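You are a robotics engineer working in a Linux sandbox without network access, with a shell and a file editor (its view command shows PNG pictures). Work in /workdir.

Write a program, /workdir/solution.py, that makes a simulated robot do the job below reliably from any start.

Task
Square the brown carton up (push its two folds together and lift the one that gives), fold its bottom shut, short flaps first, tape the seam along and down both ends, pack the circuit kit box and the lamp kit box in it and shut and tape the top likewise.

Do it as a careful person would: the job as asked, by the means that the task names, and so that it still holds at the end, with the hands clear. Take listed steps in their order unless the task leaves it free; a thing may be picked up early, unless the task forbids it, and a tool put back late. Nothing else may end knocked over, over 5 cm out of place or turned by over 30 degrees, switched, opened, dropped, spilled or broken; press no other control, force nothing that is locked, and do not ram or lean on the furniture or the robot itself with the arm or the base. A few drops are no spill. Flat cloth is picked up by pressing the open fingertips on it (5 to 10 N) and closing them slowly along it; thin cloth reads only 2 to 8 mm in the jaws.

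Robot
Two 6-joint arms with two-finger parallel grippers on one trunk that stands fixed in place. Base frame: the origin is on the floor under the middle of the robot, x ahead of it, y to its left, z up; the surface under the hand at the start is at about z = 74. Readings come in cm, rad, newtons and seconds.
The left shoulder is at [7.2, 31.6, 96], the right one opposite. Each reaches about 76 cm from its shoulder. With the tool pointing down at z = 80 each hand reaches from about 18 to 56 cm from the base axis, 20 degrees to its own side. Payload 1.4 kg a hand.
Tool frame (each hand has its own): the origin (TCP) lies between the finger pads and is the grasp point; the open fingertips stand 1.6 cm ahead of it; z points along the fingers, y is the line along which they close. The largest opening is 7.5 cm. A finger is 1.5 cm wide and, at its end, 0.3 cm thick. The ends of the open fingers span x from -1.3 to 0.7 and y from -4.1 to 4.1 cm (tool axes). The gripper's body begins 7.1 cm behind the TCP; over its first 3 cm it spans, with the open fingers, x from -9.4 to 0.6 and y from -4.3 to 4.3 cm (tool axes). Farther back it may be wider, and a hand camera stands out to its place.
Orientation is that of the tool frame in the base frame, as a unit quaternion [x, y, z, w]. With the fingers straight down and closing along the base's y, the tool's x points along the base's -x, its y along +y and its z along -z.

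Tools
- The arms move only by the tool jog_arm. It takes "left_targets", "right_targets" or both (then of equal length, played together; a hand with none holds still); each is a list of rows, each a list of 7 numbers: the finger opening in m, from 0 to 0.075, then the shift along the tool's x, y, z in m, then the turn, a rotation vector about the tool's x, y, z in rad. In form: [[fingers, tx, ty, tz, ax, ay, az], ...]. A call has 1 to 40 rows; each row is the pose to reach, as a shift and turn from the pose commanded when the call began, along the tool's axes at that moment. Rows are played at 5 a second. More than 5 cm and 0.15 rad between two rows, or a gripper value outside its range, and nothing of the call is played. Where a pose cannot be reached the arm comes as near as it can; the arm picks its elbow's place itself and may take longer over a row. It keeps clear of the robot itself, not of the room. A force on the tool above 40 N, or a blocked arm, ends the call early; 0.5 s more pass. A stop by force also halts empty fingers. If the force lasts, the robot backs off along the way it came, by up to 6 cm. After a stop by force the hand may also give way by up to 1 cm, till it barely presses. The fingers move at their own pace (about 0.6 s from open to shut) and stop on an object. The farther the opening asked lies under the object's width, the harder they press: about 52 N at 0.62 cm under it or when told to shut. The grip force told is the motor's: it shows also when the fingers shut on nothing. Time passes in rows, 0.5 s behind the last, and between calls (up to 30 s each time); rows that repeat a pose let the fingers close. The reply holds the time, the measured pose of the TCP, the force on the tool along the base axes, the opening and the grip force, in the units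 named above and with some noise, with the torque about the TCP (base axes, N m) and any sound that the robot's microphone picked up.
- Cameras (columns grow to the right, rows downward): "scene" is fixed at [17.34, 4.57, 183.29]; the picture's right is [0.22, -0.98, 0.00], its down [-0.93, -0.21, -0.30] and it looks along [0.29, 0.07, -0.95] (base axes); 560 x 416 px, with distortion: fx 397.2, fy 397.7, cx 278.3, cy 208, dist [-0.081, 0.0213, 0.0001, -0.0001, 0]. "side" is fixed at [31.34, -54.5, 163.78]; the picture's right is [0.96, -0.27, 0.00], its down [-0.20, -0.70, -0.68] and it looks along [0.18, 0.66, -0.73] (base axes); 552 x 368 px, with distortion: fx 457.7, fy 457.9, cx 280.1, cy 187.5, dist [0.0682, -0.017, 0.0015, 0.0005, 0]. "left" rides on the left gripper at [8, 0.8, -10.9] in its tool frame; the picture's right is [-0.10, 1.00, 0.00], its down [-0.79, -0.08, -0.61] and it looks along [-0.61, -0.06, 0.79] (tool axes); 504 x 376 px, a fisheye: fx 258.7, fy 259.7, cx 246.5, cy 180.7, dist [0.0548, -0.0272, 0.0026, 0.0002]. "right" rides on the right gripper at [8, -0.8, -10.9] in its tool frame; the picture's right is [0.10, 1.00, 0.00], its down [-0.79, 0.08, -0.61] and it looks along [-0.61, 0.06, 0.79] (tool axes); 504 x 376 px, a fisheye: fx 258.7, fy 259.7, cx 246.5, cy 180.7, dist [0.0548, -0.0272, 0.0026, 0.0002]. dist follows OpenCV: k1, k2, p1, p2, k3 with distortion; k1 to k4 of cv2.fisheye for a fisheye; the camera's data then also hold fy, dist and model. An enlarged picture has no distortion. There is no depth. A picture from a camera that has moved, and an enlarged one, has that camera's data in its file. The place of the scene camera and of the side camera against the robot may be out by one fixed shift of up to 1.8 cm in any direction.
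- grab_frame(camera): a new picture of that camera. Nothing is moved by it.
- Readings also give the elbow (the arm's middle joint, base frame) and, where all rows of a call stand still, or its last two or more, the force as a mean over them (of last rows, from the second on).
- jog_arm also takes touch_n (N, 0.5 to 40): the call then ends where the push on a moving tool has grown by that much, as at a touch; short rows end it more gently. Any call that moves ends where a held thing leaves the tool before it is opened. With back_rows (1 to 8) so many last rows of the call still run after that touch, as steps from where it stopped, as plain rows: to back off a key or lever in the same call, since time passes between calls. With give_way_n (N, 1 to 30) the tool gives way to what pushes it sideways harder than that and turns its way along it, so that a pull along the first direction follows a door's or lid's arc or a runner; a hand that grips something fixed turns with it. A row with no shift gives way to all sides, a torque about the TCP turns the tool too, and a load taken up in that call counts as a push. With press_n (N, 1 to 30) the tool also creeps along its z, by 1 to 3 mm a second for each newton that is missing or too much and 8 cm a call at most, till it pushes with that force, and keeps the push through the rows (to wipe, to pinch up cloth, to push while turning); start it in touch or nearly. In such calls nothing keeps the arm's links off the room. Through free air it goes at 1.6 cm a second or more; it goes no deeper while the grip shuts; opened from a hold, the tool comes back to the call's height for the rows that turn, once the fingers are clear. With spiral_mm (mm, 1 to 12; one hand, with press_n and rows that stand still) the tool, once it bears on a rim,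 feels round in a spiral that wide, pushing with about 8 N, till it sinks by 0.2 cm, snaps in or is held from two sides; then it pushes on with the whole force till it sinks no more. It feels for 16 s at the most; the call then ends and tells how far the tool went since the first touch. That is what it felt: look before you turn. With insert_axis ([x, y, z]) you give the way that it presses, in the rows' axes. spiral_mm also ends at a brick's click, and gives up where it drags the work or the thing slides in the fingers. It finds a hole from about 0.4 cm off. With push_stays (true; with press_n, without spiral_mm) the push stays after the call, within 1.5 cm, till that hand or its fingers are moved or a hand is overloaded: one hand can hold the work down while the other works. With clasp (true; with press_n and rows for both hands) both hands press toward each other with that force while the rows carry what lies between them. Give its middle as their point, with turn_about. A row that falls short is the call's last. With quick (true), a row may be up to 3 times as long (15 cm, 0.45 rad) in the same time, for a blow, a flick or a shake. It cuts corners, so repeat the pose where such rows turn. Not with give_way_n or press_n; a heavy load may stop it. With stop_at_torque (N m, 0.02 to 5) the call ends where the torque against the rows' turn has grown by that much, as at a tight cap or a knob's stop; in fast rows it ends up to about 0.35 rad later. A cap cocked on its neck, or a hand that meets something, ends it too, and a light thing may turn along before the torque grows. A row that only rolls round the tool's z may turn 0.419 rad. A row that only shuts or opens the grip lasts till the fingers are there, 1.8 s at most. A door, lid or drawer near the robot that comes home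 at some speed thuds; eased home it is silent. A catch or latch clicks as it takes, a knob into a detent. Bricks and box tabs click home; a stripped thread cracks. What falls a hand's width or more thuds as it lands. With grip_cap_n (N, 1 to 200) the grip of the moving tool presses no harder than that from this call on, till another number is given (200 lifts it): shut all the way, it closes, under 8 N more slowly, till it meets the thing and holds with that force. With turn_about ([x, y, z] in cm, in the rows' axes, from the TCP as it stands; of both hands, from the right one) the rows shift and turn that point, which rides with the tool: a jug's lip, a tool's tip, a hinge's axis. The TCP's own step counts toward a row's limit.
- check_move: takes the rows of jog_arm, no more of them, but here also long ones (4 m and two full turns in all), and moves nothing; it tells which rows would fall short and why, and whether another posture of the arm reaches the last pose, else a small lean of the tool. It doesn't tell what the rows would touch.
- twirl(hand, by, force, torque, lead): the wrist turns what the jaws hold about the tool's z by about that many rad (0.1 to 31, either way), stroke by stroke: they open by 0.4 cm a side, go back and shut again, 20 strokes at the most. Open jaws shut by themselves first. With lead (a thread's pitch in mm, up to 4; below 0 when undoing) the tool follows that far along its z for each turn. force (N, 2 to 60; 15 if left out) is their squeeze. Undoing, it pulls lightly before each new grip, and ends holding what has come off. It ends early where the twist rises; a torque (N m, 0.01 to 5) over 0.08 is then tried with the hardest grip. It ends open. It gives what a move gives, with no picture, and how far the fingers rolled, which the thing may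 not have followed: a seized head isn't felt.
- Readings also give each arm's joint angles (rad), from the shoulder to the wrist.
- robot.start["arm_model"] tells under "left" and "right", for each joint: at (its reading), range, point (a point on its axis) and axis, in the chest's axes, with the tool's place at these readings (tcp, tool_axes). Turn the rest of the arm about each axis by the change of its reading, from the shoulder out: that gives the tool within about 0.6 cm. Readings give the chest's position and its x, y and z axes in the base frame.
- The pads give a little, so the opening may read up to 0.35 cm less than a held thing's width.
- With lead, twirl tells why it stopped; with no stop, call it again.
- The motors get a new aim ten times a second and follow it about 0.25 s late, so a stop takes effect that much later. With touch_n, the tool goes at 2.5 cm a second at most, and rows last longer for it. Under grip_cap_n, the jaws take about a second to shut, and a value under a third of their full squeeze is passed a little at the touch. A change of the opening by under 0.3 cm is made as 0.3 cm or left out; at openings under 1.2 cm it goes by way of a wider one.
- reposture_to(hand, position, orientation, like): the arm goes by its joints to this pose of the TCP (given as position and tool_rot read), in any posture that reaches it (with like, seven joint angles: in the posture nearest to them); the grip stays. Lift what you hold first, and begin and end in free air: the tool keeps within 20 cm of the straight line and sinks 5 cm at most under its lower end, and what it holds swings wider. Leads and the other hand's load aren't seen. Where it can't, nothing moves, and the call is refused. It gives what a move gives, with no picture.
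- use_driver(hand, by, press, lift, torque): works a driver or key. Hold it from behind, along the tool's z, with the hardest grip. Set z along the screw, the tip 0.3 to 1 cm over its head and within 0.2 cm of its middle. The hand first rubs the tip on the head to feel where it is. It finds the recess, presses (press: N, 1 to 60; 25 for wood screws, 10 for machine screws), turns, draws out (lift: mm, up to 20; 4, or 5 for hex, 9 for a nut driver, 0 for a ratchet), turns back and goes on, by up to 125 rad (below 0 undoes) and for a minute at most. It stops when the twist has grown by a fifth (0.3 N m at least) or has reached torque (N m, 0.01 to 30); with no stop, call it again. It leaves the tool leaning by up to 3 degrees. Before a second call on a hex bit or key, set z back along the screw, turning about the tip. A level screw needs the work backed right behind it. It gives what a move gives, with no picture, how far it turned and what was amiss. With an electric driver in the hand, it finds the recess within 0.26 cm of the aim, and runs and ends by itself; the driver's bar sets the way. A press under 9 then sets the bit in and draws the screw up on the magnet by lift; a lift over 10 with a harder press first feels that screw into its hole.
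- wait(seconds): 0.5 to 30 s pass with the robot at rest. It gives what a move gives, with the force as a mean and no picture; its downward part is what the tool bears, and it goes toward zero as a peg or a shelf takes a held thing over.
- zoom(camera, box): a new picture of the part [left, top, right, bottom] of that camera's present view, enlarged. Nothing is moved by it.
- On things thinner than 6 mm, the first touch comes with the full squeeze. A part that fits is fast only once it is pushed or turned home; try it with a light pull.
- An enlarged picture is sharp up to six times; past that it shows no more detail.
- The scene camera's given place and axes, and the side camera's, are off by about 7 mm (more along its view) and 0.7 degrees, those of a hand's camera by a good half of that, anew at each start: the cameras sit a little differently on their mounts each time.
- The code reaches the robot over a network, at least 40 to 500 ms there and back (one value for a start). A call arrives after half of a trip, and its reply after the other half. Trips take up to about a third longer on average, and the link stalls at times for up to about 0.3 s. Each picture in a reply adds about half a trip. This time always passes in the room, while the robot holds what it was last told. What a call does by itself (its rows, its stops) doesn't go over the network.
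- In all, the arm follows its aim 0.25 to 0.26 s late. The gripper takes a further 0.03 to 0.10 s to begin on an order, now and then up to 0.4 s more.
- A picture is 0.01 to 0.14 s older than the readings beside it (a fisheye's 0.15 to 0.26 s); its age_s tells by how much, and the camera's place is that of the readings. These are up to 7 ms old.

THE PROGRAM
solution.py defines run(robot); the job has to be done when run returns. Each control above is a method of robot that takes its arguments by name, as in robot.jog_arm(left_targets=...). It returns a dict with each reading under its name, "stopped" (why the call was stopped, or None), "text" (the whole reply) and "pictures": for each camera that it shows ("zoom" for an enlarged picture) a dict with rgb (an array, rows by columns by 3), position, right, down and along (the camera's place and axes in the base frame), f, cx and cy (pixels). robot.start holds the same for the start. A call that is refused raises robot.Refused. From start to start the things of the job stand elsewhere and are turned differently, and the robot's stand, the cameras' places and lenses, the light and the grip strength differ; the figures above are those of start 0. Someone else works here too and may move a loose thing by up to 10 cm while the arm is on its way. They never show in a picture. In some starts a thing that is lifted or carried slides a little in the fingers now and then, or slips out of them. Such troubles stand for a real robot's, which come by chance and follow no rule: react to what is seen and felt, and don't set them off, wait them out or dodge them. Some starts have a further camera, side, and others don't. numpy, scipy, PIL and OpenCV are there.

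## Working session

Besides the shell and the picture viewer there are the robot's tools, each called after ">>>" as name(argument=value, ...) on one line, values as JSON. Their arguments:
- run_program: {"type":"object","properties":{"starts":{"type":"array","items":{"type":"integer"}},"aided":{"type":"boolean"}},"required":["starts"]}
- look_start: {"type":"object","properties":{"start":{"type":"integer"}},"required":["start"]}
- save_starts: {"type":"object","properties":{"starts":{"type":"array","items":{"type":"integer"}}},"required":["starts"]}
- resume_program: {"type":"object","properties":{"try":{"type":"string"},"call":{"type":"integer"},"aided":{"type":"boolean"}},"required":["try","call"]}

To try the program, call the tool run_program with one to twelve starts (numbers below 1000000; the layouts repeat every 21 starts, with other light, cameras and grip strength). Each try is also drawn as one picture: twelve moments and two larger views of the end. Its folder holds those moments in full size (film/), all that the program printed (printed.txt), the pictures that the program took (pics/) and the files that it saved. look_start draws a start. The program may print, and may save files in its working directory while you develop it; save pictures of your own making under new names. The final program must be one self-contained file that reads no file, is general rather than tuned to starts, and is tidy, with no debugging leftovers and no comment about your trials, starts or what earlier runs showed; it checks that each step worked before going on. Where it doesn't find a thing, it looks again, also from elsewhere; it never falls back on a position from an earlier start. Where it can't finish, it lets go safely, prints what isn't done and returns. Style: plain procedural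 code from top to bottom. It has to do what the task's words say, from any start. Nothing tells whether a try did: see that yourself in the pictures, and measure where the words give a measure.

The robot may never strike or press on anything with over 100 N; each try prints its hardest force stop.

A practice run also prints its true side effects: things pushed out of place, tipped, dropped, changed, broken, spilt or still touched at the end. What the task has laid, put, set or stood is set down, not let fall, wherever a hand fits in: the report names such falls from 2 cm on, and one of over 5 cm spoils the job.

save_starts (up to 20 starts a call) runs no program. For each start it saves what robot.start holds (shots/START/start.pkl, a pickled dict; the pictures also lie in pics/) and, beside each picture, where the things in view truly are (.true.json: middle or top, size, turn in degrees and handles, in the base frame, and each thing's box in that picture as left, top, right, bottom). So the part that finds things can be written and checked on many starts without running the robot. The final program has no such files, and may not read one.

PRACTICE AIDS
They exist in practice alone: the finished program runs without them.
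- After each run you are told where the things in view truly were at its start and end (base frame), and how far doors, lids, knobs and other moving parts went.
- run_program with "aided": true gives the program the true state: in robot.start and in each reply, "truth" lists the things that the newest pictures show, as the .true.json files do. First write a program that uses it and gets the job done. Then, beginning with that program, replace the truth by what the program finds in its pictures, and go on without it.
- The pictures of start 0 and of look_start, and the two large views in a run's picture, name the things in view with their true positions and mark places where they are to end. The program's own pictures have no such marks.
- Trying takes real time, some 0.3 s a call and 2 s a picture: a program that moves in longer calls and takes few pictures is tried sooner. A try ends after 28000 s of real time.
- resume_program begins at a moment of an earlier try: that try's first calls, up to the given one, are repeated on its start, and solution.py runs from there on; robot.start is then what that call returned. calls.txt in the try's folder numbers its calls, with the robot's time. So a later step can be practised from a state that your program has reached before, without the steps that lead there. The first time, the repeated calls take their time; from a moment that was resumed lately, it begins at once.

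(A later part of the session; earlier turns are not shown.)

```bash
cd /workdir && wc -l src/* && cat mk.sh
```

```text
    1 src/ORDER
   99 src/dev.py
  131 src/fold.py
  224 src/kin.py
  146 src/kits.py
  161 src/motion.py
  189 src/pack.py
  371 src/sight.py
  210 src/square.py
  105 src/steps.py
  207 src/tape.py
 1844 total
#!/bin/bash
python3 - "$@" <<'P'
import sys,pickle,base64,os,numpy as np
a=sys.argv[1:]; res=None
if len(a)>1:
    with open(a[1]+'/states.pkl','rb') as f:
        while True:
            try: st=pickle.load(f)
            except EOFError: break
            if st['n']==int(a[2]): res=base64.b64encode(pickle.dumps(st)).decode()
    assert res
src=''.join(open('src/'+f).read() for f in open('src/ORDER').read().split())+open(a[0]).read()
st=a[1].split('start')[-1] if len(a)>1 else None
side=pickle.load(open(f'shots/{st}/start.pkl','rb'))['pictures'].get('side') if st and os.path.exists(f'shots/{st}') else None
src+=f'\nSIDE0={side and {k:np.array(v).tolist() for k,v in side.items() if k!="rgb"}!r}'
src+=f'\nRESUME={res!r}\n_run=run\ndef run(robot):\n    try: _run(robot)\n    finally: record()\n'
compile(src,'solution.py','exec'); open('solution.py','w').write(src)
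P
st=${2##*start}; [ -z "$NODRY" ] && timeout 300 python3 dry.py ${st:-${ST:-2}} 2>&1 | tail -${DN:-25}
true
```

```bash
cd /workdir && cat src/kin.py src/motion.py
```

```text
import itertools
import re

import cv2
import numpy as np
from scipy.spatial.transform import Rotation


# All lengths are in cm. Poses are 4 x 4 matrices in the base frame.
HANDS = ("left", "right")
UP = np.array([0.0, 0.0, 1.0])
TABLE = 74.0
BASE = {"left": np.array([6.0, 30.0, 96.0]), "right": np.array([6.0, -30.0, 96.0])}
WRIST = np.array([-4.4, 0.0, -16.63])
TOOL0 = np.array([[0.0, 0, 1], [0, 1, 0], [-1, 0, 0]])
LOW = np.array([-2.57, -1.53, 0.33, -1.53, -1.53, -2.05])
HIGH = np.array([2.57, 2.05, 3.045, 1.53, 1.53, 2.05])
STIFF = np.array([250.0, 350.0, 350.0, 17.0, 15.0, 15.0])
FLEX = np.radians([0.0, 0.04, 0.035, 0.3, 0.2, 2.5])


# ---------------------------------------------------------------- geometry

def unit(v):
    return np.asarray(v, float) / np.linalg.norm(v)


def cross(a, b):
    return np.array([a[1] * b[2] - a[2] * b[1], a[2] * b[0] - a[0] * b[2], a[0] * b[1] - a[1] * b[0]])


def spin(axis, rad):
    c, s = np.cos(rad), np.sin(rad)
    return np.array([[[1, 0, 0], [0, c, -s], [0, s, c]], [[c, 0, s], [0, 1, 0], [-s, 0, c]], [[c, -s, 0], [s, c, 0], [0, 0, 1]]]["xyz".index(axis)])


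def rot(axis, deg):
    return spin(axis, np.radians(deg))


def frame(p, R=np.eye(3)):
    T = np.eye(4)
    T[:3, :3], T[:3, 3] = R, p
    return T


def twist(v):
    """The pose of a shift and a rotation vector."""
    return frame(v[:3], cv2.Rodrigues(np.array(v[3:6], float))[0])


def turn_of(R):
    return Rotation.from_matrix(R[:3, :3]).as_rotvec()


def at(T, p):
    return np.asarray(p, float) @ T[:3, :3].T + T[:3, 3]


def inv(T):
    return frame(-T[:3, 3] @ T[:3, :3], T[:3, :3].T)


def blend(A, B, s):
    R = A[:3, :3] @ cv2.Rodrigues(s * turn_of(inv(A) @ B))[0]
    return frame(A[:3, 3] + s * (B[:3, 3] - A[:3, 3]), R)


def apart(A, B):
    cosine = (np.trace(A[:3, :3].T @ B[:3, :3]) - 1) / 2
    return np.linalg.norm(A[:3, 3] - B[:3, 3]), np.arccos(np.clip(cosine, -1, 1))


def tool(heading, down, roll=0.0):
    """Fingers along a compass heading and pitched down; at roll 0 the jaws are level and the camera is underneath."""
    return rot("z", heading) @ rot("y", down) @ rot("x", roll) @ TOOL0


def tip(point, R, spot=(-0.3, 0.0, 1.6)):
    """The tool pose that puts a spot of the tool (the fingertips if none is named) at a point."""
    return frame(np.asarray(point, float) - R @ spot, R)


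# ---------------------------------------------------------------- arm model

def chain(hand, q):
    """Points on the six joint axes, the axes and the tool pose, for joint angles q."""
    R1 = spin("z", q[0])
    R2 = R1 @ spin("y", q[1])
    R3 = R2 @ spin("y", q[2] - np.pi / 2)
    R4 = R3 @ spin("y", q[3])
    R5 = R4 @ spin("z", q[4])
    R = R5 @ spin("x", q[5]) @ TOOL0
    shoulder = BASE[hand] + 2 * R1[:, 0]
    elbow = shoulder + 26.4 * R2[:, 2]
    cuff = elbow + R3 @ [24.5, 0, 6]
    wrist = cuff + 7.4 * R4[:, 0]
    points = np.array([BASE[hand], shoulder, elbow, cuff, wrist, wrist])
    axes = np.array([UP, R1[:, 1], R1[:, 1], R1[:, 1], R4[:, 2], R5[:, 0]])
    return points, axes, frame(wrist - R @ WRIST, R)


def joints(hand, T):
    """Joint angles for a tool pose, and the reach to spare."""
    w = at(T, WRIST) - BASE[hand]
    a1 = np.arctan2(w[1], w[0])
    M = spin("z", -a1) @ T[:3, :3] @ TOOL0.T
    a5 = np.arcsin(np.clip(M[1, 0], -1, 1))
    pitch = np.arctan2(-M[2, 0], M[0, 0])
    a6 = np.arctan2(-M[1, 2], M[1, 1])
    r = np.hypot(w[0], w[1]) - 2.0 - 7.4 * np.cos(pitch)
    h = w[2] + 7.4 * np.sin(pitch)
    d = np.hypot(r, h)
    upper, fore = 26.4, np.hypot(24.5, 6.0)
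    bend = np.arccos(np.clip((d * d - upper * upper - fore * fore) / (2 * upper * fore), -1, 1))
    a2 = np.arctan2(r, h) - np.arctan2(fore * np.sin(bend), upper + fore * np.cos(bend))
    a3 = bend + np.arctan2(6.0, 24.5)
    a4 = (pitch - (a2 + a3 - np.pi / 2) + np.pi) % (2 * np.pi) - np.pi
    return np.array([a1, a2, a3, a4, a5, a6]), upper + fore - d


def torques(points, axes, force, point):
    """Joint torques (N m) of a force (N) at a point."""
    return np.einsum("ij,ij->i", axes, np.cross(point - points, force)) / 100


def droop(hand, q):
    """How far the arm's own weight bends each joint behind its reading."""
    P, A, T = chain(hand, q)
    masses = [((P[1] + P[2]) / 2, 1.2), ((P[2] + P[3]) / 2, 1.0), ((P[3] + P[4]) / 2, 0.45), (P[4] + 3 * A[5], 0.4), (at(T, [-4, 0, -9]), 0.7)]
    return FLEX * sum(torques(P, A, -9.8 * kg * UP, p) * (np.arange(6) <= link + 1) for link, (p, kg) in enumerate(masses))


ARM = {hand: {"zero": np.zeros(6), "stand": np.eye(4), "mount": np.eye(4), "load": (0.0, np.zeros(3))} for hand in HANDS}


def true_pose(hand, q):
    """Where the tool is when the joints read q."""
    return ARM[hand]["stand"] @ chain(hand, q + ARM[hand]["zero"] + droop(hand, q))[2]


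def reading_for(hand, T):
    """What the joints read when the tool is at T, and the reach to spare."""
    q, spare = joints(hand, inv(ARM[hand]["stand"]) @ T)
    q = q - ARM[hand]["zero"]
    return q - droop(hand, q), spare


def margin(hand, T):
    """Room to the nearest joint limit in degrees; a centimetre of spare reach counts as 5."""
    q, spare = joints(hand, inv(ARM[hand]["stand"]) @ T)
    q = q - ARM[hand]["zero"]
    return min(np.degrees(min((q - LOW).min(), (HIGH - q).min())), 5 * spare)


def swing(hand, A, B, n=8):
    """Poses from A to B with the joints turning evenly."""
    a, b = reading_for(hand, A)[0], reading_for(hand, B)[0]
    return [true_pose(hand, a + s * (b - a)) for s in np.linspace(0, 1, n + 1)[1:-1]] + [B]


def aside(hand, T, deg):
    """A pose swung about the arm's first joint."""
    return frame(BASE[hand], rot("z", deg)) @ frame(-BASE[hand]) @ T


def balls(hand, T, gap):
    """The hand, its camera and the forearm as rows of x, y, z and radius."""
    finger = [(-0.3, 1.0, 0.6), (-0.6, -0.5, 0.8), (-0.3, -2.5, 0.9), (-2.2, -2.5, 0.9), (-0.5, -5, 1.1), (-3, -5, 1.1),
              (-5, -5.5, 1.1), (-8.3, -7.3, 1.1), (-4.4, -7.3, 1.1), (-0.5, -7.3, 1.1)]
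    side = 0.8 if hand == "left" else -0.8
    B = [[x, s * (gap / 2 + r - 0.4), z, r] for s in (-1, 1) for x, z, r in finger]
    B += [[x, y, -8.8, 1.5] for x in (-8, -4.4, -0.8) for y in (-2.9, 0, 2.9)]
    B += [[-4.4, 0, z, 3.2] for z in (-12, -16, -19.5)]
    B = np.array(B + [[2, side, -11.3, 0.7], [5, side, -11.3, 0.7], [8.6, side, -11.4, 1.7]])
    B[:, :3] = at(T, B[:, :3])
    P, A, _ = chain(hand, joints(hand, T)[0])
    arm = [[*(P[4] + 6 * A[4]), 3.5], [*P[3], 4.0]] + [[*(P[3] + s * (P[2] - P[3])), 3.8] for s in (0.25, 0.5, 0.75, 1)]
    return np.vstack([B, arm])


def gap_to(B, box, half):
    """Distance from each ball to a box with that pose and those half sizes."""
    q = np.abs(at(inv(box), B[:, :3])) - half
    return np.linalg.norm(np.maximum(q, 0), axis=1) + np.minimum(q.max(1), 0) - B[:, 3]


def hand_gap(left, right, left_gap=0.0, right_gap=0.0):
    A, B = balls("left", left, left_gap), balls("right", right, right_gap)
    return (np.linalg.norm(A[:, None, :3] - B[None, :, :3], axis=2) - A[:, None, 3] - B[None, :, 3]).min()


BEAM = (frame([3, 0, 85]), np.array([13.5, 44, 4.5]))


def clear(hand, T, gap, boxes=()):
    """Room between an arm and the table, the robot's own beam and the given boxes."""
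    B = balls(hand, T, gap)
    behind = (B[:, :3] - T[:3, 3]) @ T[:3, 2] < -4
    return min([(B[behind, 2] - B[behind, 3] - TABLE).min()] + [gap_to(B, *box).min() for box in [BEAM, *boxes]])


def ease(hand, poses, gap=0.0, boxes=(), least=-np.inf):
    """How easily a hand takes some poses, up to 12: its joints' margin, with each centimetre of room counted as 5.
    The count is given up once it falls under the least that matters."""
    worst = 12.0
    for T in poses:
        worst = min(worst, margin(hand, T)) if worst > least else worst
    for T in poses:
        worst = min(worst, 5 * clear(hand, T, gap, boxes)) if worst > least else worst
    return worst


def choose(options, score):
    """The best of some (cost, option) pairs, by score(option, least) less the cost, and its score."""
    best = (-np.inf, None, -np.inf)
    for cost, option in sorted(options, key=lambda pair: pair[0]):
        if 12 - cost <= best[0]:
            break
        value = score(option, best[0] + cost)
        if value - cost > best[0]:
            best = (value - cost, option, value)
    return best[1:]


# ---------------------------------------------------------------- moving

STATE = {}
NO_PUSH = (np.zeros(3), np.array([0.0, 0.0, 1.6]))


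class Stuck(Exception):
    """A step could not be done."""


class Dropped(Stuck):
    """A thing has left the hand that carried it."""


def note(reply):
    """Keep the readings of a reply."""
    STATE["heard"] = STATE.get("heard", "") + str(reply.get("heard") or "")
    for hand, arm in ARM.items():
        if hand + "_position" in reply:
            arm["read"] = frame(reply[hand + "_position"], Rotation.from_quat(reply[hand + "_tool_rot"]).as_matrix())
            arm["q"] = joints(hand, arm["read"])[0]
            arm["pose"] = true_pose(hand, arm["q"])
            arm["force"] = np.array(reply[hand + "_force"])
            arm["gap"] = reply[hand + "_finger_gap"]
    return reply


def call(name, **arguments):
    return note(getattr(STATE["robot"], name)(**arguments))


def adopt(hand):
    """Take the measured pose as the commanded one."""
    arm = ARM[hand]
    arm.update(sent=arm["read"], aim=arm["pose"], trim=np.zeros(6), lead=np.zeros(6), push=NO_PUSH)


def resync(hand, T=None):
    """Give the controller an absolute pose, so that what it was told last is known again."""
    arm = ARM[hand]
    T = arm["pose"] if T is None else T
    carried = lead(hand, T, *NO_PUSH)
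    sent = chain(hand, np.clip(reading_for(hand, T)[0] + carried, LOW, HIGH))[2]
    call("reposture_to", hand=hand, position=sent[:3, 3].tolist(), orientation=Rotation.from_matrix(sent[:3, :3]).as_quat().tolist())
    arm.update(sent=sent, aim=T, trim=np.zeros(6), lead=carried, push=NO_PUSH)


def lead(hand, T, force, spot):
    """How far each soft joint has to be told beyond its place to bear its load and to exert a force with a spot of the tool."""
    P, A, _ = chain(hand, joints(hand, T)[0])
    weight, centre = ARM[hand]["load"]
    return (torques(P, A, force, at(T, spot)) + torques(P, A, weight * UP, at(T, centre))) / STIFF


def lag(hand):
    """How far each joint is from where the aim needs it, leaving out the direction in which the tool pushes."""
    arm = ARM[hand]
    force, spot = arm["push"]
    along = force / max(np.linalg.norm(force), 1e-9)
    short = along * (along @ (at(arm["pose"], spot) - at(arm["aim"], spot)))
    return reading_for(hand, frame(short) @ arm["aim"])[0] - arm["q"]


def move(left=None, right=None, step=3.0, turn=0.12, hold=0, fresh=False, learn=(), **options):
    """Move one hand or both through waypoints; tell why the move was stopped, if it was.

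    A waypoint is a pose, (pose, opening), (pose, opening, force) or (pose, opening, force, spot of the tool that exerts
    it); an opening of None stays as it is. The hands reach their n-th waypoints together. The hands named in learn add
    their present lag to a trim of their joints, which lasts until a move is fresh.
    """
    ways = {hand: way if isinstance(way, list) else [way] for hand, way in zip(HANDS, (left, right)) if way is not None}
    count = max(map(len, ways.values()))
    knots = {}
    for hand, way in ways.items():
        arm = ARM[hand]
        trim = np.clip(arm["trim"] + lag(hand), -0.2, 0.2) if hand in learn else arm["trim"]
        knots[hand] = [{key: arm[key] for key in ("aim", "grip", "lead", "trim")}]
        for i, point in enumerate(way + way[-1:] * (count - len(way))):
            point = point if isinstance(point, tuple) else (point,)
            pose, grip, force, spot = point + (None, *NO_PUSH)[len(point) - 1:]
            knots[hand].append({"aim": pose, "grip": knots[hand][-1]["grip"] if grip is None else grip, "push": (force, spot),
                                "lead": lead(hand, pose, force, spot), "trim": trim * (1 - fresh * (i + 1) / count)})
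    path = {hand: [] for hand in knots}
    for i in range(count):
        parts = 1
        for a, b in (k[i:i + 2] for k in knots.values()):
            far, angle = apart(a["aim"], b["aim"])
            more = np.abs(a["lead"] + a["trim"] - b["lead"] - b["trim"]) @ [50, 50, 40, 25, 18, 5]
            parts = max(parts, int(np.ceil((far + more / 3) / step)), int(np.ceil((angle + more / 25) / turn)))
        for hand, k in knots.items():
            for s in np.arange(1, parts + 1) / parts:
                row = {key: k[i][key] + s * (k[i + 1][key] - k[i][key]) for key in ("grip", "lead", "trim")}
                row.update(aim=blend(k[i]["aim"], k[i + 1]["aim"], s), push=k[i + 1]["push"])
                row["sent"] = chain(hand, np.clip(reading_for(hand, row["aim"])[0] + row["lead"] + row["trim"], LOW, HIGH))[2]
                path[hand].append(row)
    for rows in path.values():
        rows += rows[-1:] * hold
    return play(path, options)


def check_loads(stopped):
    for hand, arm in ARM.items():
        if arm.get("held") and (arm["gap"] < 1 or f"({hand} hand): the held thing left" in stopped):
            name = arm["held"]["name"]
            arm.update(held=None, load=(0.0, np.zeros(3)))
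            raise Dropped(f"the {name} slipped out of the fingers")


def play(path, options):
    """Send the rows of a path, in as many calls as it takes."""
    done, total = 0, len(next(iter(path.values())))
    while done < total:
        targets, first = {}, {hand: {key: ARM[hand][key] for key in rows[0]} for hand, rows in path.items()}
        for hand, rows in path.items():
            steps = [(row["grip"], inv(ARM[hand]["sent"]) @ row["sent"]) for row in rows[done:done + 40]]
            targets[hand + "_targets"] = [[float(np.clip(grip, 0, 7.5)) / 100, *(D[:3, 3] / 100).tolist(), *turn_of(D).tolist()] for grip, D in steps]
        stopped = call("jog_arm", **targets, **options)["stopped"]
        if not stopped:
            done = min(done + 40, total)
            for hand, rows in path.items():
                ARM[hand].update(rows[done - 1])
            check_loads("")
            continue
        found = re.search(r"row (\d+)", stopped)
        reached = min(done + (int(found.group(1)) if found else 1), total)
        for hand, rows in path.items():
            arm = ARM[hand]
            line = [first[hand]] + rows[done:reached]
            passed = [blend(a["sent"], b["sent"], s) for a, b in zip(line, line[1:]) for s in np.linspace(0, 1, 6)]
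            sent = min(passed, key=lambda T: np.dot(apart(T, arm["read"]), [1, 10]))
            if "measured one" in stopped and (len(path) == 1 or hand + " hand" in stopped):
                sent = arm["read"]
            arm.update(sent=sent, aim=true_pose(hand, joints(hand, sent)[0]), trim=np.zeros(6), lead=np.zeros(6), push=NO_PUSH, grip=rows[reached - 1]["grip"])
        check_loads(stopped)
        if "held thing left" not in stopped:
            return stopped
        done = reached
    return None


def miss(hand):
    """How far the tool is from its aim."""
    return ARM[hand]["pose"][:3, 3] - ARM[hand]["aim"][:3, 3]


def settle(*hands, rounds=3, within=0.15):
    """Trim the joints until the tools are at their aims."""
    for _ in range(rounds):
        ways = {}
        for hand in hands:
            arm = ARM[hand]
            if np.dot(apart(arm["pose"], true_pose(hand, arm["q"] + lag(hand))), [1, 6]) > within:
                ways[hand] = (arm["aim"], None, *arm["push"])
        if not ways or move(**ways, step=1.0, hold=1, learn=hands):
            break


def shifted(hand, by):
    return frame(by) @ ARM[hand]["aim"]
```

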